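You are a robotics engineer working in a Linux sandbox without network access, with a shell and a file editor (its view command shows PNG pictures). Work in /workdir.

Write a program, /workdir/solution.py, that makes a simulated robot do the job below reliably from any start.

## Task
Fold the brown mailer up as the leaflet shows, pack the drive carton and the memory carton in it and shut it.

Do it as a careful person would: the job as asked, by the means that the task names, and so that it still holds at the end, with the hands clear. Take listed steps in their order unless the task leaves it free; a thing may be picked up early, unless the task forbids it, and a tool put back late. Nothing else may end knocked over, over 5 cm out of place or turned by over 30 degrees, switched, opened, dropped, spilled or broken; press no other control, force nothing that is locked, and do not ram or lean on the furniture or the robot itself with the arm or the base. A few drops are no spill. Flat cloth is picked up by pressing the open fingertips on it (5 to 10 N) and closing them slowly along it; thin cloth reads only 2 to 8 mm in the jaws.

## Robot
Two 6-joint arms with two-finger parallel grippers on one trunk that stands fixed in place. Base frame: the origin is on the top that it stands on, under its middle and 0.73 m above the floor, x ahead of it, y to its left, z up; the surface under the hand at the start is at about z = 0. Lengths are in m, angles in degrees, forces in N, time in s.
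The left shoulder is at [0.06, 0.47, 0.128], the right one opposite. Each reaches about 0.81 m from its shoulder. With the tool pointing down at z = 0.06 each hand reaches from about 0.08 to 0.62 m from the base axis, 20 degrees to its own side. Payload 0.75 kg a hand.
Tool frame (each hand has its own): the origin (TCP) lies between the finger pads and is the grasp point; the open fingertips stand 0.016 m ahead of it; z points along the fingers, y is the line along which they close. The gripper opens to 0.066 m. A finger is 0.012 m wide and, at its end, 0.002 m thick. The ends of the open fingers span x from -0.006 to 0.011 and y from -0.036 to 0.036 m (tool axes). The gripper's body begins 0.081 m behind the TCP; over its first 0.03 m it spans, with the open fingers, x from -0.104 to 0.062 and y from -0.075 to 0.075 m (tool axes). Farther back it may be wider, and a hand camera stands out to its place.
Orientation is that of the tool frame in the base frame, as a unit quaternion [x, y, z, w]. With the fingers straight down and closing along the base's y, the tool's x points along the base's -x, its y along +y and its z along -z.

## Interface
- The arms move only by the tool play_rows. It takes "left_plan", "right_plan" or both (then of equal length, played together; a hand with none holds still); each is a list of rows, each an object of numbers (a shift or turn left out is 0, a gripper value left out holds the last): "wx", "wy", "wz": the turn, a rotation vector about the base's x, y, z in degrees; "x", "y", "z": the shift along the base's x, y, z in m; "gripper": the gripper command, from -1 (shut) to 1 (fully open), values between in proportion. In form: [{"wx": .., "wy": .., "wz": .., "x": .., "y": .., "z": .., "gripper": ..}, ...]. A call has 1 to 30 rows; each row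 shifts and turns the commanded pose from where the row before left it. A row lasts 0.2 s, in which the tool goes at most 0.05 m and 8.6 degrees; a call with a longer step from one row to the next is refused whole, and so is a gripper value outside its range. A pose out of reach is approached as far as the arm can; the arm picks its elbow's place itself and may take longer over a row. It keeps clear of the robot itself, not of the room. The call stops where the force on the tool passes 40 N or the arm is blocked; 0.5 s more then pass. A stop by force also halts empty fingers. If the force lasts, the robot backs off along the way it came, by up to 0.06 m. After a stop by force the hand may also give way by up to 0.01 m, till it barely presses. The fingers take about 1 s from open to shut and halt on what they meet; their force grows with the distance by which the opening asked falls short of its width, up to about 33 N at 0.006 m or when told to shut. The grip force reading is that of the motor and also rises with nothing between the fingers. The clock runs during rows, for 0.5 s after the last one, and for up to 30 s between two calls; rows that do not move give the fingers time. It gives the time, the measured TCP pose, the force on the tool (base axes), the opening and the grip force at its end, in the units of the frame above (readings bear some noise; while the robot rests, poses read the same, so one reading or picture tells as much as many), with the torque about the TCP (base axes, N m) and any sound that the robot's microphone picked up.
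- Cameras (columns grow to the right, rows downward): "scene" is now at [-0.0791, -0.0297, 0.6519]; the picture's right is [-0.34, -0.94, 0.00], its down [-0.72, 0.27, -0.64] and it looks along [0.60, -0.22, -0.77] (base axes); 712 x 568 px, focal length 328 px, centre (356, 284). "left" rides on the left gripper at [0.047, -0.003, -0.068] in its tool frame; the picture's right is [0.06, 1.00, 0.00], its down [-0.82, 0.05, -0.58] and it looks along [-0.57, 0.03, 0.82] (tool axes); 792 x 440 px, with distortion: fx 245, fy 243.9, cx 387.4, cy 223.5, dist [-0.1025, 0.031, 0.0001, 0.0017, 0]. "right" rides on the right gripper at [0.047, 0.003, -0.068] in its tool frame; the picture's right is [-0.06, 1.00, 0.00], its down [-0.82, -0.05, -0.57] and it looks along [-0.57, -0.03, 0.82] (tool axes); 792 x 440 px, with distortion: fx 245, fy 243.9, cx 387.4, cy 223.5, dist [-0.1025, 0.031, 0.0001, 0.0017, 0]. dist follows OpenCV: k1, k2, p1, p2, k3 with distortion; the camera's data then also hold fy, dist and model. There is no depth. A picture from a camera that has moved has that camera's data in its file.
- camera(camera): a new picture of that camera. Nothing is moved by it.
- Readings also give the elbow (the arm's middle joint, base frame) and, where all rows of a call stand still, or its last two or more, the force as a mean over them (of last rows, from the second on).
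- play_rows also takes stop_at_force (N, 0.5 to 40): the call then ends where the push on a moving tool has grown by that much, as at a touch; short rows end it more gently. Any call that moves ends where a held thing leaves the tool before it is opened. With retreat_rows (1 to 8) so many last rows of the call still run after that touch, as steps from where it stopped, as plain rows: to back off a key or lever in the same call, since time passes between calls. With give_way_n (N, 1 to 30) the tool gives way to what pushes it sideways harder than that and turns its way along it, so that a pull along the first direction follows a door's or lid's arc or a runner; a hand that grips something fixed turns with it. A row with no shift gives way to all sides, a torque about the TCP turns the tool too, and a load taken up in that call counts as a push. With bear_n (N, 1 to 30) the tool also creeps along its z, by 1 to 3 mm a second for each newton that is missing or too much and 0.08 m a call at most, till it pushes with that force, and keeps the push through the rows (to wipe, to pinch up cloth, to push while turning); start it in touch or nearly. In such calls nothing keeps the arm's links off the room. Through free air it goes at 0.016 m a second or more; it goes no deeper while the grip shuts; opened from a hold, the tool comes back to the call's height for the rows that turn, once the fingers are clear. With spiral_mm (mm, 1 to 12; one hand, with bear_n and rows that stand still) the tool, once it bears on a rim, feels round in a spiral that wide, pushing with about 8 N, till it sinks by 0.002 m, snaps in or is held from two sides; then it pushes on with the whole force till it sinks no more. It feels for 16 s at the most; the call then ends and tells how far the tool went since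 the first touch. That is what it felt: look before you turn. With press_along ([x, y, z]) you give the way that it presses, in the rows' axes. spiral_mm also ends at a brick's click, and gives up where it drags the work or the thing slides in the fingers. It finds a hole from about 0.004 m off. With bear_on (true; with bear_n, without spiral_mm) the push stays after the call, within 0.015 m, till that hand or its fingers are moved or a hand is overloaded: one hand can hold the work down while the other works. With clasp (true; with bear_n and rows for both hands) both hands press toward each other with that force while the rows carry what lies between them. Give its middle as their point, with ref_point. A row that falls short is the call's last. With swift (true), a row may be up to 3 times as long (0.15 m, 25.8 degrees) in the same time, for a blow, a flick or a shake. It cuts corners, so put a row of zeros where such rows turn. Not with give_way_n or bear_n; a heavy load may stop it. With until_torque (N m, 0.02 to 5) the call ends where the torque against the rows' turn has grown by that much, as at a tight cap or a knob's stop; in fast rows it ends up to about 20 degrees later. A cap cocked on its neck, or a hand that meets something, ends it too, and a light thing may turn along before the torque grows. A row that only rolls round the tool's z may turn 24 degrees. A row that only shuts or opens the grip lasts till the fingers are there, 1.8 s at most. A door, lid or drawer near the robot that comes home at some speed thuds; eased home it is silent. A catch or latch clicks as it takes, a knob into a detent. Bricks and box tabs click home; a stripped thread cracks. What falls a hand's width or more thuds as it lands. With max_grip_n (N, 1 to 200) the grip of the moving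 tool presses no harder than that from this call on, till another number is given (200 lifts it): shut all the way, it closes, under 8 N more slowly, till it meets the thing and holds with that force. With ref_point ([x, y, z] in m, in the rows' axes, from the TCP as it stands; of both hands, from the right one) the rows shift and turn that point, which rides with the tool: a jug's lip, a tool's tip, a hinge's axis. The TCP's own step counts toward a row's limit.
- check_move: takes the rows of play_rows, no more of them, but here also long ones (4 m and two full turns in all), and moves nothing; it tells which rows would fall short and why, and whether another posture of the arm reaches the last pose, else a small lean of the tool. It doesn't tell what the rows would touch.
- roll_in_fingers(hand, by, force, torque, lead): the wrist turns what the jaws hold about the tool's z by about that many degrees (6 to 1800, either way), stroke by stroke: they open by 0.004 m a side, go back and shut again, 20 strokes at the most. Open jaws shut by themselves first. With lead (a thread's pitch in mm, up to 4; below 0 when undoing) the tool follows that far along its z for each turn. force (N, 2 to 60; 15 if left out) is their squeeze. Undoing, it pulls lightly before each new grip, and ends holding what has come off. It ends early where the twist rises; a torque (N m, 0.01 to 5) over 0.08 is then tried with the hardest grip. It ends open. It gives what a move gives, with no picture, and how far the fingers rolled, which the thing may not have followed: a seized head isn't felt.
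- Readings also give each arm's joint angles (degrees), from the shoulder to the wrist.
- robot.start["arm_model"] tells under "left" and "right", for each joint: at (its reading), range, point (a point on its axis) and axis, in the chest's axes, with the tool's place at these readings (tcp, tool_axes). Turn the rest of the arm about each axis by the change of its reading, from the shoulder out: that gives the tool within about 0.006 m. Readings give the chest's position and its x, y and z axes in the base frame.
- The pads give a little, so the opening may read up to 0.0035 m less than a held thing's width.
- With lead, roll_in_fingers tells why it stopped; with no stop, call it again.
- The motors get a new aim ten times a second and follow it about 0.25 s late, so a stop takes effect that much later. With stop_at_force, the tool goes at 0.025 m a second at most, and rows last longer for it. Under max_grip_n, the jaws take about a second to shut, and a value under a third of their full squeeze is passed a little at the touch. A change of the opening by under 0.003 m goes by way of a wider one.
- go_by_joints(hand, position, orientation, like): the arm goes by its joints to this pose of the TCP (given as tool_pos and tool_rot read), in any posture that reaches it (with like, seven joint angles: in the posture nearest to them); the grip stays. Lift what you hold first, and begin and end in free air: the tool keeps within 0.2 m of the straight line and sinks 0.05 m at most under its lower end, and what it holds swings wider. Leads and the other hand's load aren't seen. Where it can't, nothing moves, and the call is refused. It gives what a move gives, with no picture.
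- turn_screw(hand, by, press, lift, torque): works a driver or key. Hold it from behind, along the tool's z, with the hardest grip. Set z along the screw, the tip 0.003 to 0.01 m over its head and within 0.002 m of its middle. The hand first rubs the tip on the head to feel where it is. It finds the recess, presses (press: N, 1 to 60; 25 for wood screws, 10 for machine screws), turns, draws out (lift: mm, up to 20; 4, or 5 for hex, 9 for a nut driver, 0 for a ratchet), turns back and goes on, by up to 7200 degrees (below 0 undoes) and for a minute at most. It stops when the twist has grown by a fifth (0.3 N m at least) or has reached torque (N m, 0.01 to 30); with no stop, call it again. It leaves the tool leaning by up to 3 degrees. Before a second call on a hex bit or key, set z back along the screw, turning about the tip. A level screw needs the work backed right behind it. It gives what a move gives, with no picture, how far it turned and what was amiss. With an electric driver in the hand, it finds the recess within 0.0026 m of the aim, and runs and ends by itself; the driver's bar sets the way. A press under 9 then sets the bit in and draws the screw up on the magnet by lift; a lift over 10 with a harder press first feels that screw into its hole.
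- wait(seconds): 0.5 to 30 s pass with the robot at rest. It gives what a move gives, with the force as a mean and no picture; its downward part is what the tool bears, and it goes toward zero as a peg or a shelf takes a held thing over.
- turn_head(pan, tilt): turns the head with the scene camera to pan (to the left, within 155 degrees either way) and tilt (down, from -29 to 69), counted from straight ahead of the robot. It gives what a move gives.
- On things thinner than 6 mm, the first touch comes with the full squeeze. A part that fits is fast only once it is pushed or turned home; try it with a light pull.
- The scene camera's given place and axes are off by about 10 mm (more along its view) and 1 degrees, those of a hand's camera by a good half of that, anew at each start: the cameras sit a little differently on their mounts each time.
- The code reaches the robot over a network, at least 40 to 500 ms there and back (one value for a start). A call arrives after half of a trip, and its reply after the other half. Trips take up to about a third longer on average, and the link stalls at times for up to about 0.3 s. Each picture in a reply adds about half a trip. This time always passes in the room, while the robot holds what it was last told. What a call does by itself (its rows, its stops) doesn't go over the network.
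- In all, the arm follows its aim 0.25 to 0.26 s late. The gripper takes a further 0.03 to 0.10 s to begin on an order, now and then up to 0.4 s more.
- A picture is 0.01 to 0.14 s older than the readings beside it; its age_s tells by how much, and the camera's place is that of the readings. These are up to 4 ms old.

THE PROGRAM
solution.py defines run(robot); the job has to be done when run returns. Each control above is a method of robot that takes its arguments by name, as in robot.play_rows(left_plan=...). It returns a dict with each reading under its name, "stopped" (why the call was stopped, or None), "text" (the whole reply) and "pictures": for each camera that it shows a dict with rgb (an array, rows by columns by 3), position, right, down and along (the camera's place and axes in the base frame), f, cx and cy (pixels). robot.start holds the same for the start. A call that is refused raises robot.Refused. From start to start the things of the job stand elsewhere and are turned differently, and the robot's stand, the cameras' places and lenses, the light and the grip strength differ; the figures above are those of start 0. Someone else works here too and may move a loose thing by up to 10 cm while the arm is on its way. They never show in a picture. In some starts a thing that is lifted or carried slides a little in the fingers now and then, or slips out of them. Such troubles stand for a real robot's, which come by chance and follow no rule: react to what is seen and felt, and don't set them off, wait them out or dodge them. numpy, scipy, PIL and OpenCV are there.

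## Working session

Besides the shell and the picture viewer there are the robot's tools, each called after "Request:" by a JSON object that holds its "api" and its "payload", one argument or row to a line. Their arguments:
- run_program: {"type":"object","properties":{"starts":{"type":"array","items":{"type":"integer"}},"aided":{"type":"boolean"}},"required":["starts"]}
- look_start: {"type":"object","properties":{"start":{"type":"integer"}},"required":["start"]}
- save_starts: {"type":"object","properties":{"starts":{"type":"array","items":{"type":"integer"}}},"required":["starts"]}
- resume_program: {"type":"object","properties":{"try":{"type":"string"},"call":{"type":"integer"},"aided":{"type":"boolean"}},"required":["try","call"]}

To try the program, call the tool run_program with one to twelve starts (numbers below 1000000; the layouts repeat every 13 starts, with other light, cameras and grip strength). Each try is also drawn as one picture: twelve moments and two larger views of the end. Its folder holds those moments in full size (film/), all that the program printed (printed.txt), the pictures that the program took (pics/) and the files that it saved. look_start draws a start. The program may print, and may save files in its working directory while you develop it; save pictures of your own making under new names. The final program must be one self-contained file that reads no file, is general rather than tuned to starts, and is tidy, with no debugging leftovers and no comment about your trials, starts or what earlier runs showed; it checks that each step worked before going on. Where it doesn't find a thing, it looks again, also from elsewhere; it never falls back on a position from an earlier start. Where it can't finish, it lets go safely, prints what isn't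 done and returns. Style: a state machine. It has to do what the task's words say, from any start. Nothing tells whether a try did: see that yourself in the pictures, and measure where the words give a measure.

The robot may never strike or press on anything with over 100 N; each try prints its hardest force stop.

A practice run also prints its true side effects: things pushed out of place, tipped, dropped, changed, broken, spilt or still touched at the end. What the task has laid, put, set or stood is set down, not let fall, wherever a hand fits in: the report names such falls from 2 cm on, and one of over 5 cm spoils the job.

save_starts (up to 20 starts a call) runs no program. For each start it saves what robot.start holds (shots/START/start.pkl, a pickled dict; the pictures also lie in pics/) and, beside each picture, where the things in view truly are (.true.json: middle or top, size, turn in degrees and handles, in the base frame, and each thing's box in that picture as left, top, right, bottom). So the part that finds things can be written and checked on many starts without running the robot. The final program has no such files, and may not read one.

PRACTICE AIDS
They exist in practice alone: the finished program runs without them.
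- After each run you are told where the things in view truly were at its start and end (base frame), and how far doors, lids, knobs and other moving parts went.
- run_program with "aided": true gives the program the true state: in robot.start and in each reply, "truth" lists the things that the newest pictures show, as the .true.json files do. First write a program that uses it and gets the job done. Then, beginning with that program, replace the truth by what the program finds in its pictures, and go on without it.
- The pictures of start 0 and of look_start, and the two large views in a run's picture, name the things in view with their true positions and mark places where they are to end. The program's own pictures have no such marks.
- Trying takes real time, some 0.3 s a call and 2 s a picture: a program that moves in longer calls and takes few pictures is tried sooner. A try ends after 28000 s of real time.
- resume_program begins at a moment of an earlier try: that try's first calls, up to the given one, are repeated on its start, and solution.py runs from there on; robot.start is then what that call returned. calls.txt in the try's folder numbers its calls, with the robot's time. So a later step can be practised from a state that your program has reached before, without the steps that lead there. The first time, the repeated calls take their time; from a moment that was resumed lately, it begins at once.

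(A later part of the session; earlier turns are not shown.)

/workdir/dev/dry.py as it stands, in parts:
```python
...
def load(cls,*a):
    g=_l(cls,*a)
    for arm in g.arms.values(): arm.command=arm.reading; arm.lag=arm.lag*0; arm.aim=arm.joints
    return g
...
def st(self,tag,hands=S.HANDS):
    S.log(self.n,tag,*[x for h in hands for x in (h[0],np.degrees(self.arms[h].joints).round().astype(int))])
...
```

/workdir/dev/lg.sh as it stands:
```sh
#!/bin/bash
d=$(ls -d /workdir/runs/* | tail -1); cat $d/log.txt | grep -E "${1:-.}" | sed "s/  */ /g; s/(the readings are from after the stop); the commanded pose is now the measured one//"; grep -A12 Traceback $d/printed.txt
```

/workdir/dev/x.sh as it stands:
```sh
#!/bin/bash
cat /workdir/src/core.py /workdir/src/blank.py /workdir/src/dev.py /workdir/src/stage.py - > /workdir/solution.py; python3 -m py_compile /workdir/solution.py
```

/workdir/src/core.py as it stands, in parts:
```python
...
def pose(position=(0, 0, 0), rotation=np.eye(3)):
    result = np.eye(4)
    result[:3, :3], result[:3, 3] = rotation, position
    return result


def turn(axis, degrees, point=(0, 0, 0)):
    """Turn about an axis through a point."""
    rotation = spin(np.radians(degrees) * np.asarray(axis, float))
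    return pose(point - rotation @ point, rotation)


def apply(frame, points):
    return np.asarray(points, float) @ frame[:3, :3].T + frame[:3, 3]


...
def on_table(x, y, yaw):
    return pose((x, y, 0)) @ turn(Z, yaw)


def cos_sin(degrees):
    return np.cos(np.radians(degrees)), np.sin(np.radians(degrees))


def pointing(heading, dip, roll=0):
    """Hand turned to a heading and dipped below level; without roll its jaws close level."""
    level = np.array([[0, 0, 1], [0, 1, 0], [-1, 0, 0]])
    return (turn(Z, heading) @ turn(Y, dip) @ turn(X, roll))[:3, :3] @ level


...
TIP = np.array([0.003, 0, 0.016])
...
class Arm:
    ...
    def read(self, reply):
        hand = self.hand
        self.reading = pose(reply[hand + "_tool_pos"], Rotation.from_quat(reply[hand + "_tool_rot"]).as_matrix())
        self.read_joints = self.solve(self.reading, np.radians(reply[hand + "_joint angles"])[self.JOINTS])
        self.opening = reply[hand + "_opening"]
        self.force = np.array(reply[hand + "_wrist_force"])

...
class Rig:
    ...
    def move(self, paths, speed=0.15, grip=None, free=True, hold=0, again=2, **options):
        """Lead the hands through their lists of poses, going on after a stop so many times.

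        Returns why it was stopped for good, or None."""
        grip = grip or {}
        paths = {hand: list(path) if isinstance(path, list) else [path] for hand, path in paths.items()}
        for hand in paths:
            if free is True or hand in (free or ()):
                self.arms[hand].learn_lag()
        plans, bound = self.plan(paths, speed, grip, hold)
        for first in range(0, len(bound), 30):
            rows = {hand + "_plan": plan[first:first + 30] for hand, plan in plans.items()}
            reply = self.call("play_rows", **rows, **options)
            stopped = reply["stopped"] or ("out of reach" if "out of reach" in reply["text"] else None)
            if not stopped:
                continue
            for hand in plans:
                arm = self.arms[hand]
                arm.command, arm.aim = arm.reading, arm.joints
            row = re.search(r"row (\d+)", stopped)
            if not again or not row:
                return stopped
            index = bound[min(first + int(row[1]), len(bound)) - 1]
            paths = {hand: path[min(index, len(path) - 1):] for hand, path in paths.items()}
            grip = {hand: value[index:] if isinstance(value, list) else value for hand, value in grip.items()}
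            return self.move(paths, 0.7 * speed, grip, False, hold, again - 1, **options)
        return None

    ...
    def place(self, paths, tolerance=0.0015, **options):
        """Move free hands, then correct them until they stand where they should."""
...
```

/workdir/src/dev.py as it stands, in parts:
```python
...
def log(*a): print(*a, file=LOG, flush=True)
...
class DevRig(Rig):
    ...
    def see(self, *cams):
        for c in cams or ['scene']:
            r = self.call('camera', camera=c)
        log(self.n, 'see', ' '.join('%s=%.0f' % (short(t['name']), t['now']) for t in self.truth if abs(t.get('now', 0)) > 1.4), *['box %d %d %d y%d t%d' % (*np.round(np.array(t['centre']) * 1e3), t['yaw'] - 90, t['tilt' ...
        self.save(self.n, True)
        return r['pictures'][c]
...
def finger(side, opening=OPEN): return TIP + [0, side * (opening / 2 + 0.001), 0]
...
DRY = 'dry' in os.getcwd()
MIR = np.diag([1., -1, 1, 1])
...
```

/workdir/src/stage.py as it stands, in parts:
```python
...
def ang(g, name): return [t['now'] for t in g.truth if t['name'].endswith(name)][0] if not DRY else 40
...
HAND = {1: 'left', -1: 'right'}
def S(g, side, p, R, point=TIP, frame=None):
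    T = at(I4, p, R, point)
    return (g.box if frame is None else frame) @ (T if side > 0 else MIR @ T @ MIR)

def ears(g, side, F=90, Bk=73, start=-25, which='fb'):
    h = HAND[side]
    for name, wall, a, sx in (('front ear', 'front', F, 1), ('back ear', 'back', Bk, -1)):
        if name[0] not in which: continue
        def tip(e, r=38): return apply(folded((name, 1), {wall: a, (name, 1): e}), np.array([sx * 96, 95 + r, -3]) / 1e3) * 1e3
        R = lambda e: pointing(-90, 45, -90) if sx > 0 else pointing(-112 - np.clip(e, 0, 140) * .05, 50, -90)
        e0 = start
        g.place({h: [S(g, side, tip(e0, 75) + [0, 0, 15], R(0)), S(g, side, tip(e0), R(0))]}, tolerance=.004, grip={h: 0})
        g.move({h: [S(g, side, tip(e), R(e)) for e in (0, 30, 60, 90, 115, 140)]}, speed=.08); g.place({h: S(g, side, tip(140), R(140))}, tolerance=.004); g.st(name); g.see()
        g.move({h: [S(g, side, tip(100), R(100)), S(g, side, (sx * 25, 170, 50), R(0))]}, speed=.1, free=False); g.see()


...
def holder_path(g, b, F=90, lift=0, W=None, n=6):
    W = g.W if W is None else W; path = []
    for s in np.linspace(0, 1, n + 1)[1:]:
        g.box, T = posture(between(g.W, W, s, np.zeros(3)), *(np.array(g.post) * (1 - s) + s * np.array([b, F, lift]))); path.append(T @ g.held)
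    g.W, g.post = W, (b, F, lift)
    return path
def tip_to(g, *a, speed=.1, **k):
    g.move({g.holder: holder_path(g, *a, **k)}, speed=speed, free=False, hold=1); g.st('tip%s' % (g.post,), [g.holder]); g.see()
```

View /workdir/pics/a.png

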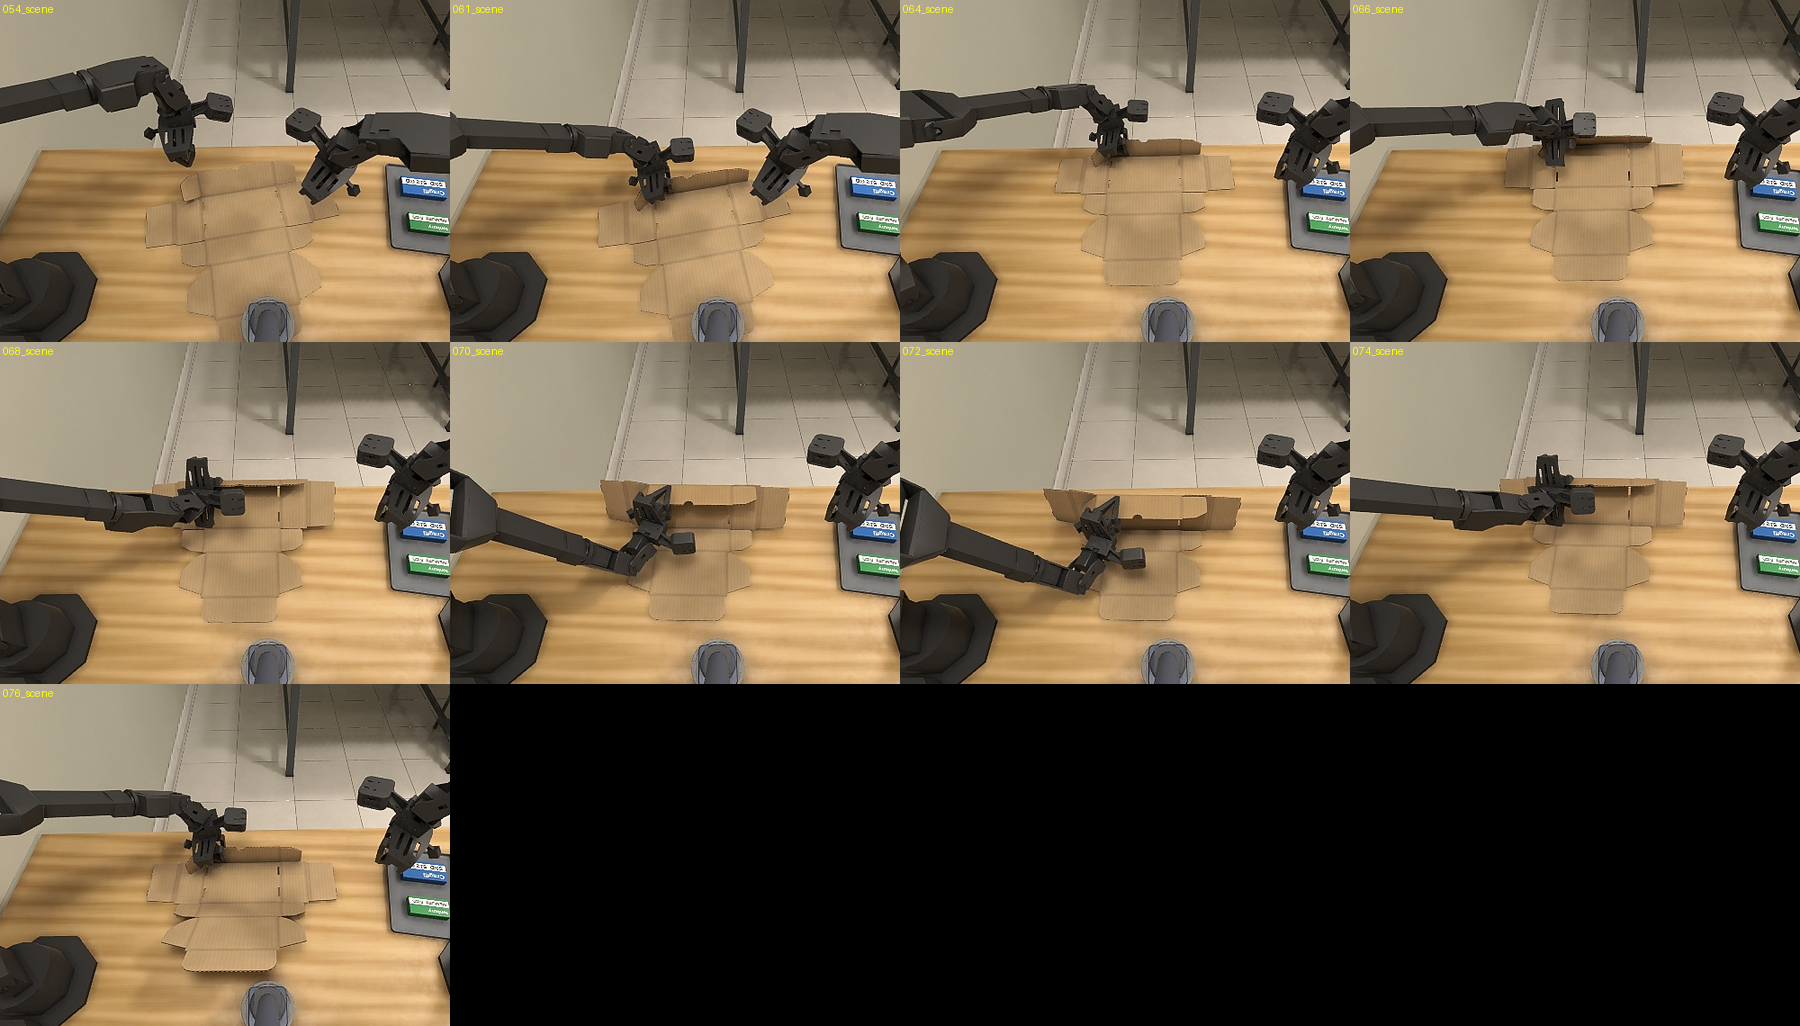

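```bash
cd /workdir; cat >> src/stage.py <<'E'
def back_up(g, side):
    w = HAND[-side]; tip_to(g, 0, W=on_table(.29, .06, 0), n=2); H = pointing(-30, 50, -30); B = g.box
    g.place({w: [S(g, -side, (-114, 130, 90), H), S(g, -side, (-114, 80, 20), H)]}, grip={w: 0}, tolerance=.003); g.move({w: S(g, -side, (-112, 82, -12), H)}, speed=.04); g.st('hold')
    tip_to(g, 50, 50, 0, n=3); tip_to(g, 95, 30, -8, n=3)
    g.move({w: [S(g, -side, p, H, frame=B) for p in ((-118, 84, 10), (-170, 140, 20), (-150, 230, 90))]}, speed=.08, free=False); g.see()
    tip_to(g, 122, 30, -10, n=3); tip_to(g, 60, 50, 0, n=3); tip_to(g, 0, 90, 0, W=on_table(.22, .06, 0), n=4)
E
dev/x.sh <<'E'
def run(robot):
    g=DevRig.load(robot,49,52); back_up(g,1); ears(g,-1,Bk=55)
E
python3 dev/dry.py v
```

```text
53 tip(0, 90, 0) l [ 40  29  92  19  49 -61]
55 WARN right body low 10
55 hold l [ 40  29  92  19  49 -61] r [ 81  25 113 -66  33 135]
56 tip(50, 50, 0) l [ 48  12 100   7  48 -48]
57 tip(95, 30, -8) l [ 72  -2 122 -44  37   6]
59 tip(122, 30, -10) l [ 94   8 132 -85  59  54]
60 tip(60, 50, 0) l [ 54   6 108  -6  39 -36]
61 tip(0, 90, 0) l [ 47  21 106  19  41 -57]
64 front ear l [ 47  21 106  19  41 -57] r [ 51  22 108  67  29  -4]
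67 WARN gap 5
68 WARN gap 5
68 back ear l [ 47  21 106  19  41 -57] r [ 56  22 103  51  48  -7]
69 WARN gap 18
```

```bash
cd /workdir; sed -i 's/pointing(-112 - np.clip(e, 0, 140) \* .05, 50, -90)/pointing(-100, 45, -90)/' src/stage.py; dev/x.sh <<'E'
def run(robot):
    g=DevRig.load(robot,49,52); back_up(g,1); ears(g,-1,Bk=55)
E
python3 dev/dry.py v | tail -4
```

```text
61 tip(0, 90, 0) l [ 47  21 106  19  41 -57]
64 front ear l [ 47  21 106  19  41 -57] r [ 51  22 108  67  29  -4]
68 back ear l [ 47  21 106  19  41 -57] r [ 58  16 115  69  30  -8]
```

Request:
{"api": "resume_program", "payload": {
  "try": "runs/049_start8",
  "call": 52,
  "aided": true
}}

```text
start 8: the program ran to its end; ended at 118 s after 29 calls; force stops 0; side effects: mailer front is still touched; mailer flap is still touched; picture: runs/050_start8/film.png
truly, at the start (base frame, m): brown mailer middle [0.331, 0.002, 0.002], turned 82.0 degrees; drive carton middle [0.315, -0.391, 0.013], turned 81.0 degrees; brown mailer inside top [0.327, 0.003, 0.003], turned 82.0 degrees; memory carton middle [0.216, -0.375, 0.013], turned 81.0 degrees; order tray middle [0.266, -0.383, 0.006], turned 81.0 degrees; brown mailer right inner wall middle [0.357, 0.2, 0.002], turned to 0.0 degrees (shut 90.0, open 0.0); brown mailer left inner wall middle [0.304, -0.195, 0.002], turned to 0.0 degrees (shut 90.0, open 0.0); brown mailer left wall top middle [0.309, -0.161, 0.002], turned to 0.0 degrees (shut 90.0, open 0.0); brown mailer right wall top middle [0.353, 0.166, 0.002], turned to 0.0 degrees (shut 90.0, open 0.0); brown mailer left outer wall middle [0.313, -0.127, 0.002], turned to -0.0 degrees (shut 90.0, open 0.0); brown mailer right outer wall middle [0.348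, 0.131, 0.002], turned to -0.0 degrees (shut 90.0, open 0.0); brown mailer left front ear middle [0.403, -0.13, 0.002], turned to -0.0 degrees (shut 90.0, open 0.0); brown mailer right front ear middle [0.435, 0.11, 0.002], turned to -0.0 degrees (shut 90.0, open 0.0); brown mailer right back ear middle [0.259, 0.134, 0.002], turned to 0.0 degrees (shut 90.0, open 0.0); brown mailer left back ear middle [0.226, -0.106, 0.002], turned to 0.0 degrees (shut 90.0, open 0.0)
truly, at the end (base frame, m): brown mailer middle [0.279, 0.06, 0.002], turned 91.0 degrees; drive carton middle [0.315, -0.391, 0.013], turned 81.0 degrees; brown mailer inside top [0.275, 0.06, 0.003], turned 91.0 degrees; memory carton middle [0.216, -0.375, 0.013], turned 81.0 degrees; brown mailer front wall middle [0.339, 0.061, 0.033], turned to 88.6 degrees (shut 90.0, open 0.0); brown mailer left inner wall middle [0.281, -0.139, 0.002], turned to 0.0 degrees (shut 90.0, open 0.0); brown mailer left wall top middle [0.281, -0.105, 0.002], turned to -0.0 degrees (shut 90.0, open 0.0); brown mailer right front ear middle [0.319, 0.174, 0.032], turned to 45.8 degrees (shut 90.0, open 0.0); brown mailer left outer wall middle [0.281, -0.07, 0.002], turned to 0.1 degrees (shut 90.0, open 0.0); brown mailer left front ear middle [0.315, -0.042, 0.032], turned to 73.6 degrees (shut 90.0, open 0.0); brown mailer right outer wall middle [0.278, 0.19, 0.002], turned to 0.0 degrees (shut 90.0, open 0.0); brown mailer left back ear middle [0.192, -0.062, 0.006], turned to 0.6 degrees (shut 90.0, open 0.0); brown mailer right wall top middle [0.278, 0.225, 0.002], turned to 0.0 degrees (shut 90.0, open 0.0); brown mailer back wall middle [0.189, 0.059, 0.006], turned to 8.7 degrees (shut 90.0, open 0.0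); brown mailer right inner wall middle [0.277, 0.259, 0.002], turned to 0.0 degrees (shut 90.0, open 0.0); brown mailer right back ear middle [0.189, 0.181, 0.006], turned to 0.3 degrees (shut 90.0, open 0.0)
truly, parts that move: brown mailer right inner wall turns from 90 (shut) to 0 (open) degrees: 0 at the start, 0 to 0 on the way, 0 at the end; brown mailer left inner wall turns from 90 (shut) to 0 (open) degrees: 0 at the start, 0 to 0 on the way, 0 at the end; brown mailer left wall top turns from 90 (shut) to 0 (open) degrees: 0 at the start, 0 to 0 on the way, -0 at the end; brown mailer right wall top turns from 90 (shut) to 0 (open) degrees: 0 at the start, 0 to 0 on the way, 0 at the end; brown mailer left outer wall turns from 90 (shut) to 0 (open) degrees: -0 at the start, -0.2 to 0.5 on the way, 0.1 at the end; brown mailer right outer wall turns from 90 (shut) to 0 (open) degrees: -0 at the start, -0.3 to 0.1 on the way, 0 at the end; brown mailer left front ear turns from 90 (shut) to 0 (open) degrees: -0 at the start, -4.5 to 140.1 on the way, 73.6 at the end; brown mailer right front ear turns from 90 (shut) to 0 (open) degrees: -0 at the start, -0 to 46.1 on the way, 45.8 at the end
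```

```bash
cd /workdir; dev/lg.sh
```

```text
53 tip(0, 90, 0) L [58.6 47.3 4.7] e [ 2. -0.8 -0.8] F [ 14 -10 2] o2.0
54 see F=88 l.fe=46 box 351 57 2 y1 t0
56 hold L [58.8 48.5 4.9] e [ 2.2 0.5 -0.6] F [11 -6 0] o2.0 R [-114.2 -74.8 6.4] e [-2.2 7.2 18.4] F [-6 -4 23] o0.1
57 tip(50, 50, 0) L [66.8 52.2 -3.4] e [ 7. 4.2 -9.5] F [ 13 -7 -12] o2.0
58 see F=61 l.fe=46 B=28 Lid=12 box 333 61 52 y2 t40
59 tip(95, 30, -8) L [72.8 46.7 -0.4] e [11.5 -1.4 -6. ] F [ 7 -8 -9] o2.0
60 see F=36 l.fe=46 B=91 r.fe=-4 box 288 60 60 y2 t91
62 see F=35 l.fe=46 B=92 box 287 60 60 y2 t92
63 tip(122, 30, -10) L [68. 43.4 4.2] e [ 6.7 -4.7 -1.4] F [ 9 -3 -4] o1.9
64 see F=25 l.fe=46 B=128 box 267 60 48 y2 t129
65 tip(60, 50, 0) L [66.6 45.4 5.7] e [ 6.8 -2.7 -0.4] F [-4 9 6] o1.9
66 see F=47 l.fe=46 B=63 box 326 57 54 y1 t63
67 tip(0, 90, 0) L [57.4 48.7 6. ] e [0.8 0.7 0.4] F [ 3 -2 8] o1.9
68 see F=89 l.fe=46 B=9 box 280 60 2 y1 t0
72 front ear L [56.9 48.3 5.9] e [0.3 0.2 0.3] F [ 2 -2 10] o1.9 R [ 31.1 -68. 38.5] e [0. 0.8 0. ] F [-12 -11 3] o0.1
73 see r.fe=140 F=89 l.fe=46 B=9 box 279 60 2 y1 t0
75 see F=89 l.fe=46 r.fe=74 B=9 box 279 60 2 y1 t0
78 back ear L [56.9 48.4 5.9] e [0.3 0.3 0.3] F [ 1 -2 8] o1.9 R [-57.1 -68.3 48.6] e [0.3 0.5 0.8] F [ -6 -13 3] o0.1
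79 see F=89 l.fe=46 r.fe=74 B=9 Lid=-3 box 279 60 2 y1 t0
81 see F=89 l.fe=46 r.fe=74 B=9 box 279 60 2 y1 t0
```

```bash
cd /workdir; sed -i 's/tip_to(g, 60, 50, 0, n=3); tip_to(g, 0, 90, 0, W=on_table(.22, .06, 0), n=4)/tip_to(g, 60, 50, 0, W=on_table(.31, .06, 0), n=3); tip_to(g, 0, 90, 0, n=4); tip_to(g, 0, W=on_table(.24, .06, 0), n=2)/' src/stage.py; dev/x.sh <<'E'
def run(robot):
    g=DevRig.load(robot,50,64); tip_to(g, 60, 50, 0, W=on_table(.31, .06, 0), n=3); tip_to(g, 0, 90, 0, n=4); tip_to(g, 0, W=on_table(.24, .06, 0), n=2); ears(g,-1,Bk=ang(g,'back wall'))
    g.move({'right': S(g,-1,(40,250,120),pointing(-90,70))})
    tip_to(g, 66, 50, -2, W=on_table(.36, .06, 0))
E
python3 dev/dry.py v | tail -4
```

```text
70 front ear l [ 45  23 102  19  43 -58] r [ 48  24 104  64  31  -3]
74 back ear l [ 45  23 102  19  43 -58] r [ 57  17 114  69  31  -9]
77 tip(66, 50, -2) l [ 49  11 103 -10  36 -39]
```

Request:
{"api": "resume_program", "payload": {
  "try": "runs/050_start8",
  "call": 64,
  "aided": true
}}

```text
start 8: the program ran to its end; ended at 129 s after 25 calls; force stops 0; side effects: mailer front is still touched; picture: runs/051_start8/film.png
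truly, at the start (base frame, m): brown mailer middle [0.331, 0.002, 0.002], turned 82.0 degrees; drive carton middle [0.315, -0.391, 0.013], turned 81.0 degrees; brown mailer inside top [0.327, 0.003, 0.003], turned 82.0 degrees; memory carton middle [0.216, -0.375, 0.013], turned 81.0 degrees; order tray middle [0.266, -0.383, 0.006], turned 81.0 degrees; brown mailer right inner wall middle [0.357, 0.2, 0.002], turned to 0.0 degrees (shut 90.0, open 0.0); brown mailer left inner wall middle [0.304, -0.195, 0.002], turned to 0.0 degrees (shut 90.0, open 0.0); brown mailer left wall top middle [0.309, -0.161, 0.002], turned to 0.0 degrees (shut 90.0, open 0.0); brown mailer right wall top middle [0.353, 0.166, 0.002], turned to 0.0 degrees (shut 90.0, open 0.0); brown mailer left outer wall middle [0.313, -0.127, 0.002], turned to -0.0 degrees (shut 90.0, open 0.0); brown mailer right outer wall middle [0.348, 0.131, 0.002], turned to -0.0 degrees (shut 90.0, open 0.0); brown mailer left front ear middle [0.403, -0.13, 0.002], turned to -0.0 degrees (shut 90.0, open 0.0); brown mailer right front ear middle [0.435, 0.11, 0.002], turned to -0.0 degrees (shut 90.0, open 0.0); brown mailer right back ear middle [0.259, 0.134, 0.002], turned to 0.0 degrees (shut 90.0, open 0.0); brown mailer left back ear middle [0.226, -0.106, 0.002], turned to 0.0 degrees (shut 90.0, open 0.0)
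truly, at the end (base frame, m): brown mailer middle [0.371, 0.059, 0.051], turned 89.0 degrees; drive carton middle [0.315, -0.391, 0.013], turned 81.0 degrees; brown mailer inside top [0.368, 0.059, 0.049], turned 89.0 degrees; memory carton middle [0.216, -0.375, 0.013], turned 81.0 degrees; brown mailer front wall middle [0.392, 0.058, 0.128], turned to 59.7 degrees (shut 90.0, open 0.0); brown mailer right front ear middle [0.376, 0.172, 0.12], turned to 45.8 degrees (shut 90.0, open 0.0); brown mailer left inner wall middle [0.368, -0.14, 0.05], turned to 0.0 degrees (shut 90.0, open 0.0); brown mailer right outer wall middle [0.372, 0.189, 0.052], turned to 0.2 degrees (shut 90.0, open 0.0); brown mailer left wall top middle [0.368, -0.106, 0.05], turned to -0.0 degrees (shut 90.0, open 0.0); brown mailer right wall top middle [0.373, 0.224, 0.052], turned to 0.0 degrees (shut 90.0, open 0.0); brown mailer left front ear middle [0.368, -0.042, 0.115], turned to 78.6 degrees (shut 90.0, open 0.0); brown mailer left outer wall middle [0.369, -0.071, 0.05], turned to 0.8 degrees (shut 90.0, open 0.0); brown mailer back wall middle [0.306, 0.06, 0.003], turned to 54.9 degrees (shut 90.0, open 0.0); brown mailer right back ear middle [0.308, 0.181, 0.004], turned to 0.3 degrees (shut 90.0, open 0.0); brown mailer right inner wall middle [0.373, 0.258, 0.053], turned to -0.0 degrees (shut 90.0, open 0.0); brown mailer left back ear middle [0.306, -0.044, 0.027], turned to 70.5 degrees (shut 90.0, open 0.0)
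truly, parts that move: brown mailer right inner wall turns from 90 (shut) to 0 (open) degrees: 0 at the start, 0 to 0 on the way, -0 at the end; brown mailer left inner wall turns from 90 (shut) to 0 (open) degrees: 0 at the start, 0 to 0 on the way, 0 at the end; brown mailer left wall top turns from 90 (shut) to 0 (open) degrees: 0 at the start, 0 to 0 on the way, -0 at the end; brown mailer right wall top turns from 90 (shut) to 0 (open) degrees: 0 at the start, 0 to 0 on the way, 0 at the end; brown mailer left outer wall turns from 90 (shut) to 0 (open) degrees: -0 at the start, -0.2 to 0.8 on the way, 0.8 at the end; brown mailer right outer wall turns from 90 (shut) to 0 (open) degrees: -0 at the start, -0.3 to 0.2 on the way, 0.2 at the end; brown mailer left front ear turns from 90 (shut) to 0 (open) degrees: -0 at the start, -2.8 to 150.8 on the way, 78.6 at the end; brown mailer right front ear turns from 90 (shut) to 0 (open) degrees: -0 at the start, -0 to 45.9 on the way, 45.8 at the end
```

```bash
cd /workdir; dev/lg.sh; python3 dev/m.py - 2 1.6 s-2~:100,60,560,400
```

```text
65 tip(60, 50, 0) L [64. 46.1 5.3] e [ 4.2 -1.9 -0.8] F [-5 10 7] o2.0
66 see F=49 l.fe=46 B=60 box 343 57 53 y2 t60
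67 tip(0, 90, 0) L [56.3 46.5 6.1] e [-0.3 -1.6 0.6] F [-11 9 2] o2.0
68 see F=88 l.fe=46 B=53 box 369 56 2 y1 t0
69 tip(0, 90, 0) L [57.8 46.5 6.1] e [ 1.1 -1.5 0.6] F [ 12 -10 1] o2.0
70 see F=89 l.fe=46 B=53 box 300 58 2 y1 t0
74 front ear L [54.7 45.6 6. ] e [-2. -2.5 0.4] F [ 6 -6 -1] o2.0 R [ 31.1 -67.4 39.2] e [-0. 1.4 0.7] F [-11 -13 4] o0.1
75 see r.fe=151 F=88 l.fe=46 B=54 box 296 58 2 y-1 t0
77 see F=88 l.fe=46 r.fe=79 B=54 box 296 58 2 y0 t0
83 back ear L [55.4 46.7 6.4] e [-1.2 -1.3 0.8] F [ 5 -4 0] o2.0 R [-60.9 -68.7 46.5] e [-2. 0.1 -1.3] F [ 8 13 -6] o0.1
84 see r.be=131 F=89 l.fe=46 B=41 box 297 60 2 y-1 t0
86 see F=89 l.fe=46 r.be=71 r.fe=79 B=44 box 296 60 2 y-1 t0
88 tip(66, 50, -2) L [54.3 46.9 5.9] e [-5.5 -1.2 -0.2] F [ 5 -12 -10] o2.0
89 see F=60 l.fe=46 r.fe=79 B=55 r.be=70 box 371 59 51 y-1 t55
(1472, 544)
```

View /workdir/pics/a.png

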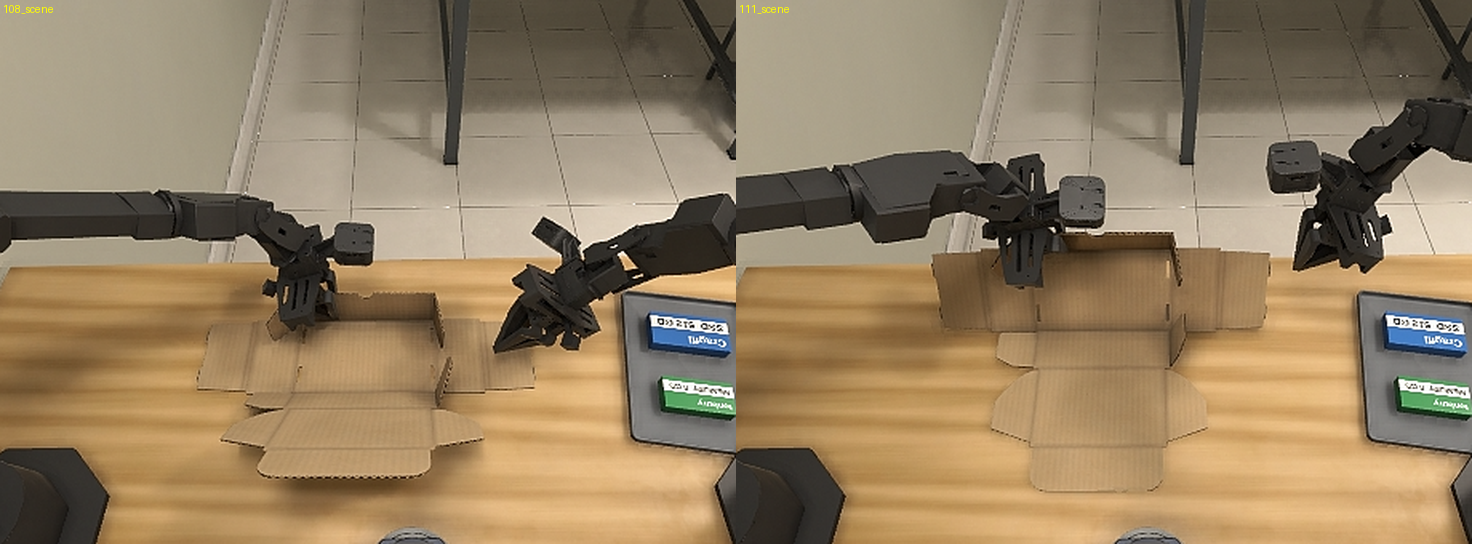

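```bash
cd /workdir; cat >> src/stage.py <<'E'
def T(g, side, p, head, dip, op=0, f=0, roll=0):
    R = pointing(head, dip, roll); R = g.W[:3, :3] @ (R if side > 0 else (MIR @ pose(rotation=R) @ MIR)[:3, :3])
    point = finger(f * side, op / 1e3) if f else TIP
    return pose(apply(g.box, np.array(p) * [1, side, 1] / 1e3) - R @ point, R)
def stroke(g, side, table, tag, speed=.06, other=None, see=True, free=False, place=False, **k):
    h = HAND[side]; paths = {h: [T(g, side, *r) for r in table]}
    if other is not None: paths[HAND[-side]] = other
    r = (g.place if place else g.move)(paths, speed=speed, grip={h: [(r[3] if len(r) > 3 else 0) / 1e3 for r in table]}, free=[h] if free or place else False, **k)
    a = g.arms[h]; m = np.array([1, side, 1]) * 1e3
    log(g.n, tag, 'A', apply(np.linalg.inv(g.box) @ a.tool, finger(side, a.opening)) * m, 'B', apply(np.linalg.inv(g.box) @ a.tool, finger(-side, a.opening)) * m, 'F', (a.force @ g.box[:3, :3] * m / 1e3).round(), *([np.degrees(a.joints).round()] if DRY else []))
    if see: g.see()
    return r
def arc(S, x=35, r=50, off=6): c, s = cos_sin(S); return (x, 98 + r * c + off * s, 1.5 + r * s - off * c)
def raise3(g, side):
    stroke(g, side, [((90, 190, -40), -115, 60), ((35, 150, -28), -115, 60)], 'behind', speed=.15, place=True, tolerance=.004, see=False)
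    stroke(g, side, [(arc(S), -115, 60) for S in (0, 20, 40)], 'up40')
    stroke(g, side, [(arc(S, 25), -105, 50) for S in (60, 80)], 'up80')
E
dev/x.sh <<'E'
def run(robot):
    g=DevRig.load(robot,51,89); tip_to(g,72,68,-2,n=2); raise3(g,-1)
    path=holder_path(g,90,90,-6,n=3); stroke(g,-1,[(arc(84,20),-100,45)],'closed',other=path); g.st('closed',['left'])
E
python3 dev/dry.py v
```

```text
Traceback (most recent call last):
  File "/workdir/dev/dry.py", line 65, in <module>
    S.run(Dry()); print(open('log.txt').read() if len(sys.argv)>1 else ''.join(l for l in open('log.txt') if 'WARN' in l) or 'ok')
    ~~~~~^^^^^^^
  File "/workdir/solution.py", line 460, in run
    path=holder_path(g,90,90,-6,n=3); stroke(g,-1,[(arc(84,20),-100,45)],'closed',other=path); g.st('closed',['left'])
                                      ~~~~~~^^^^^^^^^^^^^^^^^^^^^^^^^^^^^^^^^^^^^^^^^^^^^^^^^
  File "/workdir/solution.py", line 448, in stroke
    r = (g.place if place else g.move)(paths, speed=speed, grip={h: [(r[3] if len(r) > 3 else 0) / 1e3 for r in table]}, free=[h] if free or place else False, **k)
  File "/workdir/solution.py", line 212, in move
    plans, bound = self.plan(paths, speed, grip, hold)
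                   ~~~~~~~~~^^^^^^^^^^^^^^^^^^^^^^^^^^
  File "/workdir/solution.py", line 193, in plan
    opening[hand] += (grip[hand][index] - opening[hand]) / (count + 1 - step)
                      ~~~~~~~~~~^^^^^^^
IndexError: list index out of range
```

Request:
{"api": "resume_program", "payload": {
  "try": "runs/051_start8",
  "call": 89,
  "aided": true
}}

```text
start 8: the program crashed; ended at 139 s after 8 calls; force stops 0; side effects: mailer front is still touched; mailer left side is still touched; picture: runs/052_start8/film.png
truly, at the start (base frame, m): brown mailer middle [0.331, 0.002, 0.002], turned 82.0 degrees; drive carton middle [0.315, -0.391, 0.013], turned 81.0 degrees; brown mailer inside top [0.327, 0.003, 0.003], turned 82.0 degrees; memory carton middle [0.216, -0.375, 0.013], turned 81.0 degrees; order tray middle [0.266, -0.383, 0.006], turned 81.0 degrees; brown mailer right inner wall middle [0.357, 0.2, 0.002], turned to 0.0 degrees (shut 90.0, open 0.0); brown mailer left inner wall middle [0.304, -0.195, 0.002], turned to 0.0 degrees (shut 90.0, open 0.0); brown mailer left wall top middle [0.309, -0.161, 0.002], turned to 0.0 degrees (shut 90.0, open 0.0); brown mailer right wall top middle [0.353, 0.166, 0.002], turned to 0.0 degrees (shut 90.0, open 0.0); brown mailer left outer wall middle [0.313, -0.127, 0.002], turned to -0.0 degrees (shut 90.0, open 0.0); brown mailer right outer wall middle [0.348, 0.131, 0.002], turned to -0.0 degrees (shut 90.0, open 0.0); brown mailer left front ear middle [0.403, -0.13, 0.002], turned to -0.0 degrees (shut 90.0, open 0.0); brown mailer right front ear middle [0.435, 0.11, 0.002], turned to -0.0 degrees (shut 90.0, open 0.0); brown mailer right back ear middle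 [0.259, 0.134, 0.002], turned to 0.0 degrees (shut 90.0, open 0.0); brown mailer left back ear middle [0.226, -0.106, 0.002], turned to 0.0 degrees (shut 90.0, open 0.0)
truly, at the end (base frame, m): brown mailer middle [0.362, 0.061, 0.053], turned 85.0 degrees; drive carton middle [0.315, -0.391, 0.013], turned 81.0 degrees; brown mailer inside top [0.359, 0.062, 0.051], turned 85.0 degrees; memory carton middle [0.216, -0.375, 0.013], turned 81.0 degrees; brown mailer left front ear middle [0.343, -0.035, 0.105], turned to 83.2 degrees (shut 90.0, open 0.0); brown mailer left outer wall middle [0.327, -0.047, 0.068], turned to 67.5 degrees (shut 90.0, open 0.0); brown mailer front wall middle [0.368, 0.061, 0.125], turned to 78.0 degrees (shut 90.0, open 0.0); brown mailer left wall top middle [0.298, -0.057, 0.084], turned to 0.0 degrees (shut 90.0, open 0.0); brown mailer right front ear middle [0.366, 0.175, 0.111], turned to 45.8 degrees (shut 90.0, open 0.0); brown mailer left inner wall middle [0.269, -0.068, 0.099], turned to 0.0 degrees (shut 90.0, open 0.0); brown mailer left back ear middle [0.294, -0.034, 0.028], turned to 76.8 degrees (shut 90.0, open 0.0); brown mailer right outer wall middle [0.373, 0.191, 0.053], turned to 0.2 degrees (shut 90.0, open 0.0); brown mailer right wall top middle [0.376, 0.226, 0.053], turned to -0.0 degrees (shut 90.0, open 0.0); brown mailer back wall middle [0.302, 0.066, 0.002], turned to 60.5 degrees (shut 90.0, open 0.0); brown mailer right back ear middle [0.314, 0.187, 0.002], turned to 0.3 degrees (shut 90.0, open 0.0); brown mailer right inner wall middle [0.379, 0.26, 0.053], turned to -0.0 degrees (shut 90.0, open 0.0)
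truly, parts that move: brown mailer right inner wall turns from 90 (shut) to 0 (open) degrees: 0 at the start, 0 to 0 on the way, -0 at the end; brown mailer left inner wall turns from 90 (shut) to 0 (open) degrees: 0 at the start, 0 to 0 on the way, 0 at the end; brown mailer left wall top turns from 90 (shut) to 0 (open) degrees: 0 at the start, 0 to 0 on the way, 0 at the end; brown mailer right wall top turns from 90 (shut) to 0 (open) degrees: 0 at the start, 0 to 0 on the way, -0 at the end; brown mailer left outer wall turns from 90 (shut) to 0 (open) degrees: -0 at the start, -0.2 to 67.5 on the way, 67.5 at the end; brown mailer right outer wall turns from 90 (shut) to 0 (open) degrees: -0 at the start, -0.3 to 0.2 on the way, 0.2 at the end; brown mailer left front ear turns from 90 (shut) to 0 (open) degrees: -0 at the start, -1 to 151.6 on the way, 83.2 at the end; brown mailer right front ear turns from 90 (shut) to 0 (open) degrees: -0 at the start, -0 to 45.8 on the way, 45.8 at the end
Traceback (most recent call last):
  File "solution.py", line 460, in run
    path=holder_path(g,90,90,-6,n=3); stroke(g,-1,[(arc(84,20),-100,45)],'closed',other=path); g.st('closed',['left'])
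                                      ~~~~~~^^^^^^^^^^^^^^^^^^^^^^^^^^^^^^^^^^^^^^^^^^^^^^^^^
  File "solution.py", line 448, in stroke
    r = (g.place if place else g.move)(paths, speed=speed, grip={h: [(r[3] if len(r) > 3 else 0) / 1e3 for r in table]}, free=[h] if free or place else False, **k)
  File "solution.py", line 212, in move
    plans, bound = self.plan(paths, speed, grip, hold)
                   ~~~~~~~~~^^^^^^^^^^^^^^^^^^^^^^^^^^
  File "solution.py", line 193, in plan
    opening[hand] += (grip[hand][index] - opening[hand]) / (count + 1 - step)
                      ~~~~~~~~~~^^^^^^^
IndexError: list index out of range
```

```bash
cd /workdir; dev/lg.sh; python3 dev/m.py - 2 1.6 s-4~:160,80,520,340
```

```text
90 tip(72, 68, -2) L [55.4 46.4 6. ] e [-2.9 -1.6 -0.1] F [ 5 -5 -3] o2.0
91 see F=78 l.fe=46 B=61 r.fe=78 r.be=70 box 368 60 54 y0 t61
93 behind A [ 37.7 147.6 -31.4] B [ 37.1 148.5 -29.6] F [-8. 12. 17.]
94 up40 A [ 33.9 140.7 21.8] B [ 33.3 141.6 23.7] F [ 8. -10. -17.]
95 see F=78 r.fe=78 r.S=31 l.fe=46 r.be=70 B=61 box 362 60 53 y-4 t61
96 up80 A [ 25.6 114.3 42.7] B [ 25. 114.8 44.6] F [-4. 16. 9.]
97 see r.fe=83 r.S=67 F=78 l.fe=46 r.be=77 B=60 box 362 61 53 y-5 t61
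Traceback (most recent call last):
  File "solution.py", line 460, in run
    path=holder_path(g,90,90,-6,n=3); stroke(g,-1,[(arc(84,20),-100,45)],'closed',other=path); g.st('closed',['left'])
                                      ~~~~~~^^^^^^^^^^^^^^^^^^^^^^^^^^^^^^^^^^^^^^^^^^^^^^^^^
  File "solution.py", line 448, in stroke
    r = (g.place if place else g.move)(paths, speed=speed, grip={h: [(r[3] if len(r) > 3 else 0) / 1e3 for r in table]}, free=[h] if free or place else False, **k)
  File "solution.py", line 212, in move
    plans, bound = self.plan(paths, speed, grip, hold)
                   ~~~~~~~~~^^^^^^^^^^^^^^^^^^^^^^^^^^
(1152, 832)
```

View /workdir/pics/a.png

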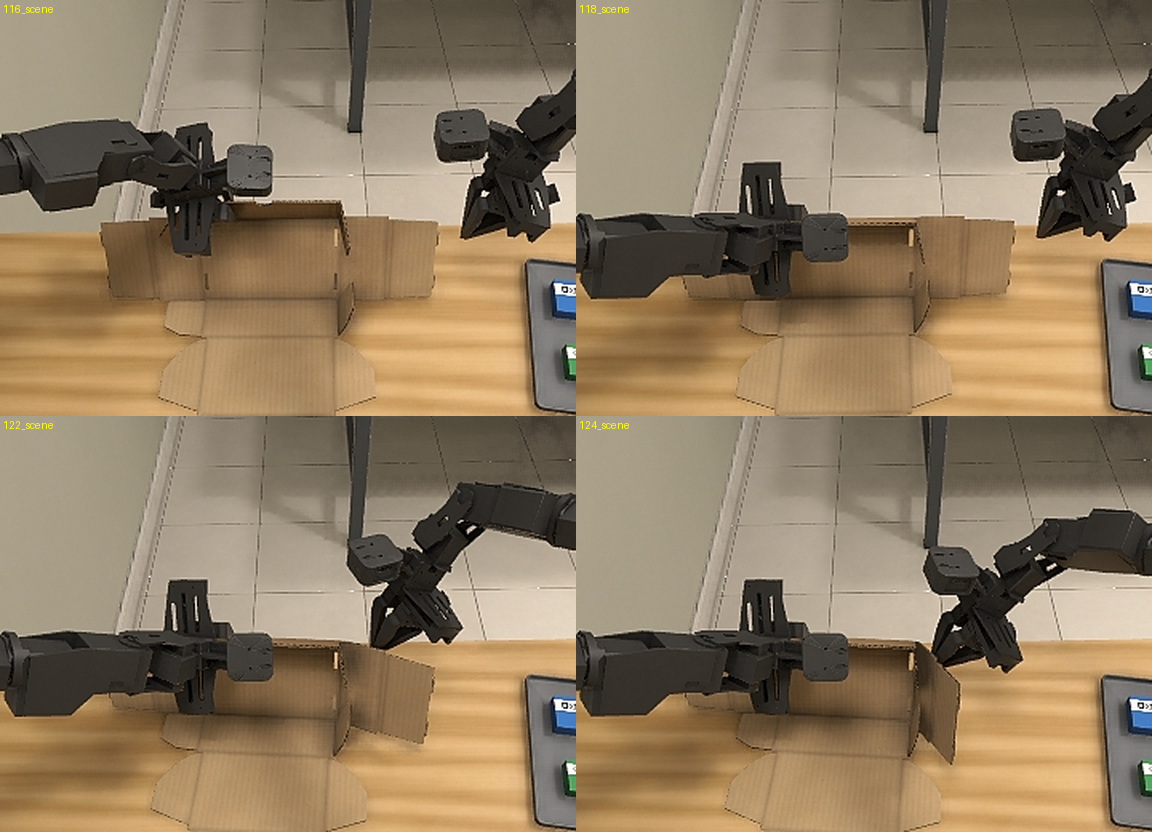

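```bash
cd /workdir; python3 - <<'E'
s=open('src/core.py').read()
s=s.replace("(grip[hand][index] - opening[hand])","(grip[hand][min(index, len(grip[hand]) - 1)] - opening[hand])")
s=s.replace("value[index:] if isinstance","value[min(index, len(value) - 1):] if isinstance")
open('src/core.py','w').write(s)
E
dev/x.sh <<'E'
def run(robot):
    g=DevRig.load(robot,52,97)
    path=holder_path(g,90,90,4,n=3); stroke(g,-1,[(arc(75,20),-100,45)],'closed',other=path); g.st('closed',['left'])
    tip_to(g,90,90,-8,n=1)
E
python3 dev/dry.py v
```

```text
98 closed A [ 20.  116.6  47.3] B [ 20.  116.9  49.2] F [-1. 16. 10.] [ 43.  15. 108.  57.  45. -95.]
98 closed l [  73   22  130 -123   74   66]
99 tip(90, 90, -8) l [  73   24  130 -123   75   68]
```

Request:
{"api": "resume_program", "payload": {
  "try": "runs/052_start8",
  "call": 97,
  "aided": true
}}

```text
start 8: the program ran to its end; ended at 144 s after 4 calls; force stops 0; side effects: mailer front is still touched; mailer left side is still touched; picture: runs/053_start8/film.png
truly, at the start (base frame, m): brown mailer middle [0.331, 0.002, 0.002], turned 82.0 degrees; drive carton middle [0.315, -0.391, 0.013], turned 81.0 degrees; brown mailer inside top [0.327, 0.003, 0.003], turned 82.0 degrees; memory carton middle [0.216, -0.375, 0.013], turned 81.0 degrees; order tray middle [0.266, -0.383, 0.006], turned 81.0 degrees; brown mailer right inner wall middle [0.357, 0.2, 0.002], turned to 0.0 degrees (shut 90.0, open 0.0); brown mailer left inner wall middle [0.304, -0.195, 0.002], turned to 0.0 degrees (shut 90.0, open 0.0); brown mailer left wall top middle [0.309, -0.161, 0.002], turned to 0.0 degrees (shut 90.0, open 0.0); brown mailer right wall top middle [0.353, 0.166, 0.002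], turned to 0.0 degrees (shut 90.0, open 0.0); brown mailer left outer wall middle [0.313, -0.127, 0.002], turned to -0.0 degrees (shut 90.0, open 0.0); brown mailer right outer wall middle [0.348, 0.131, 0.002], turned to -0.0 degrees (shut 90.0, open 0.0); brown mailer left front ear middle [0.403, -0.13, 0.002], turned to -0.0 degrees (shut 90.0, open 0.0); brown mailer right front ear middle [0.435, 0.11, 0.002], turned to -0.0 degrees (shut 90.0, open 0.0); brown mailer right back ear middle [0.259, 0.134, 0.002], turned to 0.0 degrees (shut 90.0, open 0.0); brown mailer left back ear middle [0.226, -0.106, 0.002], turned to 0.0 degrees (shut 90.0, open 0.0)
truly, at the end (base frame, m): brown mailer middle [0.355, 0.061, 0.06], turned 85.0 degrees; drive carton middle [0.315, -0.391, 0.013], turned 81.0 degrees; brown mailer inside top [0.353, 0.061, 0.056], turned 85.0 degrees; memory carton middle [0.216, -0.375, 0.013], turned 81.0 degrees; brown mailer left front ear middle [0.32, -0.032, 0.094], turned to 88.7 degrees (shut 90.0, open 0.0); brown mailer left outer wall middle [0.316, -0.049, 0.062], turned to 63.2 degrees (shut 90.0, open 0.0); brown mailer left wall top middle [0.284, -0.061, 0.065], turned to 0.0 degrees (shut 90.0, open 0.0); brown mailer front wall middle [0.329, 0.063, 0.12], turned to 92.3 degrees (shut 90.0, open 0.0); brown mailer right front ear middle [0.34, 0.176, 0.101], turned to 45.8 degrees (shut 90.0, open 0.0); brown mailer left inner wall middle [0.252, -0.074, 0.067], turned to 0.0 degrees (shut 90.0, open 0.0); brown mailer left back ear middle [0.311, -0.032, 0.028], turned to 85.6 degrees (shut 90.0, open 0.0); brown mailer right outer wall middle [0.367, 0.19, 0.06], turned to 0.6 degrees (shut 90.0, open 0.0); brown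 mailer back wall middle [0.319, 0.064, 0.002], turned to 85.7 degrees (shut 90.0, open 0.0); brown mailer right wall top middle [0.37, 0.225, 0.06], turned to -0.0 degrees (shut 90.0, open 0.0); brown mailer left lid wing middle [0.22, -0.037, 0.002], turned to 0.4 degrees (shut 90.0, open 0.0); brown mailer right back ear middle [0.332, 0.185, 0.002], turned to 0.3 degrees (shut 90.0, open 0.0)
truly, parts that move: brown mailer right inner wall turns from 90 (shut) to 0 (open) degrees: 0 at the start, 0 to 0 on the way, -0 at the end; brown mailer left inner wall turns from 90 (shut) to 0 (open) degrees: 0 at the start, 0 to 0 on the way, 0 at the end; brown mailer left wall top turns from 90 (shut) to 0 (open) degrees: 0 at the start, 0 to 0 on the way, 0 at the end; brown mailer right wall top turns from 90 (shut) to 0 (open) degrees: 0 at the start, 0 to 0 on the way, -0 at the end; brown mailer left outer wall turns from 90 (shut) to 0 (open) degrees: -0 at the start, -0 to 67.4 on the way, 63.2 at the end; brown mailer right outer wall turns from 90 (shut) to 0 (open) degrees: -0 at the start, -0 to 0.6 on the way, 0.6 at the end; brown mailer left front ear turns from 90 (shut) to 0 (open) degrees: -0 at the start, -0 to 88.7 on the way, 88.7 at the end; brown mailer right front ear turns from 90 (shut) to 0 (open) degrees: -0 at the start, -0 to 45.8 on the way, 45.8 at the end
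```

```bash
cd /workdir; dev/lg.sh
```

```text
98 closed A [ 17.3 115.9 45. ] B [ 17.4 116.3 47.1] F [ -3. -9. -13.]
99 see r.fe=89 r.S=63 F=92 l.fe=46 r.be=86 B=85 box 355 61 60 y-5 t85
99 closed L [55.5 46.7 6.1] e [-1.1 -1.3 0.6] F [ 8 -1 -1] o2.1
100 tip(90, 90, -8) L [67.4 46.4 6.1] e [10.7 -1.7 0.5] F [16 11 5] o2.0
101 see r.fe=89 r.S=63 F=92 l.fe=46 r.be=86 B=86 box 355 61 60 y-5 t86
```

```bash
cd /workdir; cat >> src/stage.py <<'E'
def look(g):
    """dev: the box's pose from the truth"""
    if DRY: return
    m = [t for t in g.truth if t['name'] == 'brown mailer'][0]
    g.box = pose(m['centre']) @ turn(Z, m['yaw'] - 90) @ turn(-Y, m['tilt']) @ pose((0, 0, -.0015))
    g.W = on_table(*apply(g.box, (-.059, 0, .0015))[:2], m['yaw'] - 90)
def roll3(g, side):
    stroke(g, side, [(arc(80, 20), -100, 45), ((20, 99, 50), -100, 45)], 'side')
    stroke(g, side, [((20, 103, 78), -100, 45)], 'slide', speed=.04)
    stroke(g, side, [((20, 90, 80), -100, 45)], 'push', speed=.03)
    stroke(g, side, [((20, 76, 76), -90, 58)], 'push', speed=.04)
    stroke(g, side, [((15, 68, 73), -65, 66), ((10, 64, 68), -35, 55)], 'turn', speed=.04)
    stroke(g, side, [((0, 62, 62), -20, 40, 44, -1)], 'open', speed=.04)
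    stroke(g, side, [((-5, 64, 46), -12, 34, 37, -1)], 'down', speed=.04)
    stroke(g, side, [((-5, 76, 30), -8, 32, 23, -1)], 'down', speed=.04)
    stroke(g, side, [((-5, 87, 22), -5, 32, 11, -1)], 'shut', speed=.02, hold=3)
E
dev/x.sh <<'E'
def run(robot):
    g=DevRig.load(robot,53,101); g.move({'left': pose((-.007,0,0))@g.arms['left'].goal},free=False,speed=.03); g.see(); look(g); roll3(g,-1)
E
python3 dev/dry.py v
```

```text
103 side A [20.  98.8 49. ] B [20.  99.2 51. ] F [ -3.  -8. -13.] [ 46.  18. 106.  58.  43. -95.]
104 slide A [ 20.  102.8  77. ] B [ 20.  103.2  79. ] F [ -3.  -8. -13.] [ 48.  14. 112.  60.  40. -96.]
105 push A [20.  89.8 79. ] B [20.  90.2 81. ] F [ -3.  -8. -13.] [ 50.  16. 110.  60.  39. -94.]
106 push A [20. 76. 75.] B [20. 76. 77.] F [ -3.  -8. -13.] [ 57.  17. 101.  28.  38. -52.]
107 WARN gap 2
107 turn A [10.  64.8 67.4] B [10.  63.2 68.6] F [ -3.  -8. -13.] [ 71.  20. 100. -35.  36.  61.]
108 WARN gap 3
108 open A [ -0.  105.2  46.3] B [-0. 62. 62.] F [ -3.  -8. -13.] [ 76.  22. 107. -70.  43. 108.]
109 WARN gap 2
109 down A [ -5.  102.1  37.9] B [-5. 64. 46.] F [ -3.  -8. -13.] [ 78.  28. 103. -75.  52. 118.]
110 WARN gap 3
110 down A [ -5.  100.8  26.5] B [-5. 76. 30.] F [ -3.  -8. -13.] [ 77.  29. 101. -75.  55. 120.]
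111 WARN gap 1
111 shut A [ -5.  100.   20.9] B [-5. 87. 22.] F [ -3.  -8. -13.] [ 77.  30. 100. -74.  57. 120.]
```

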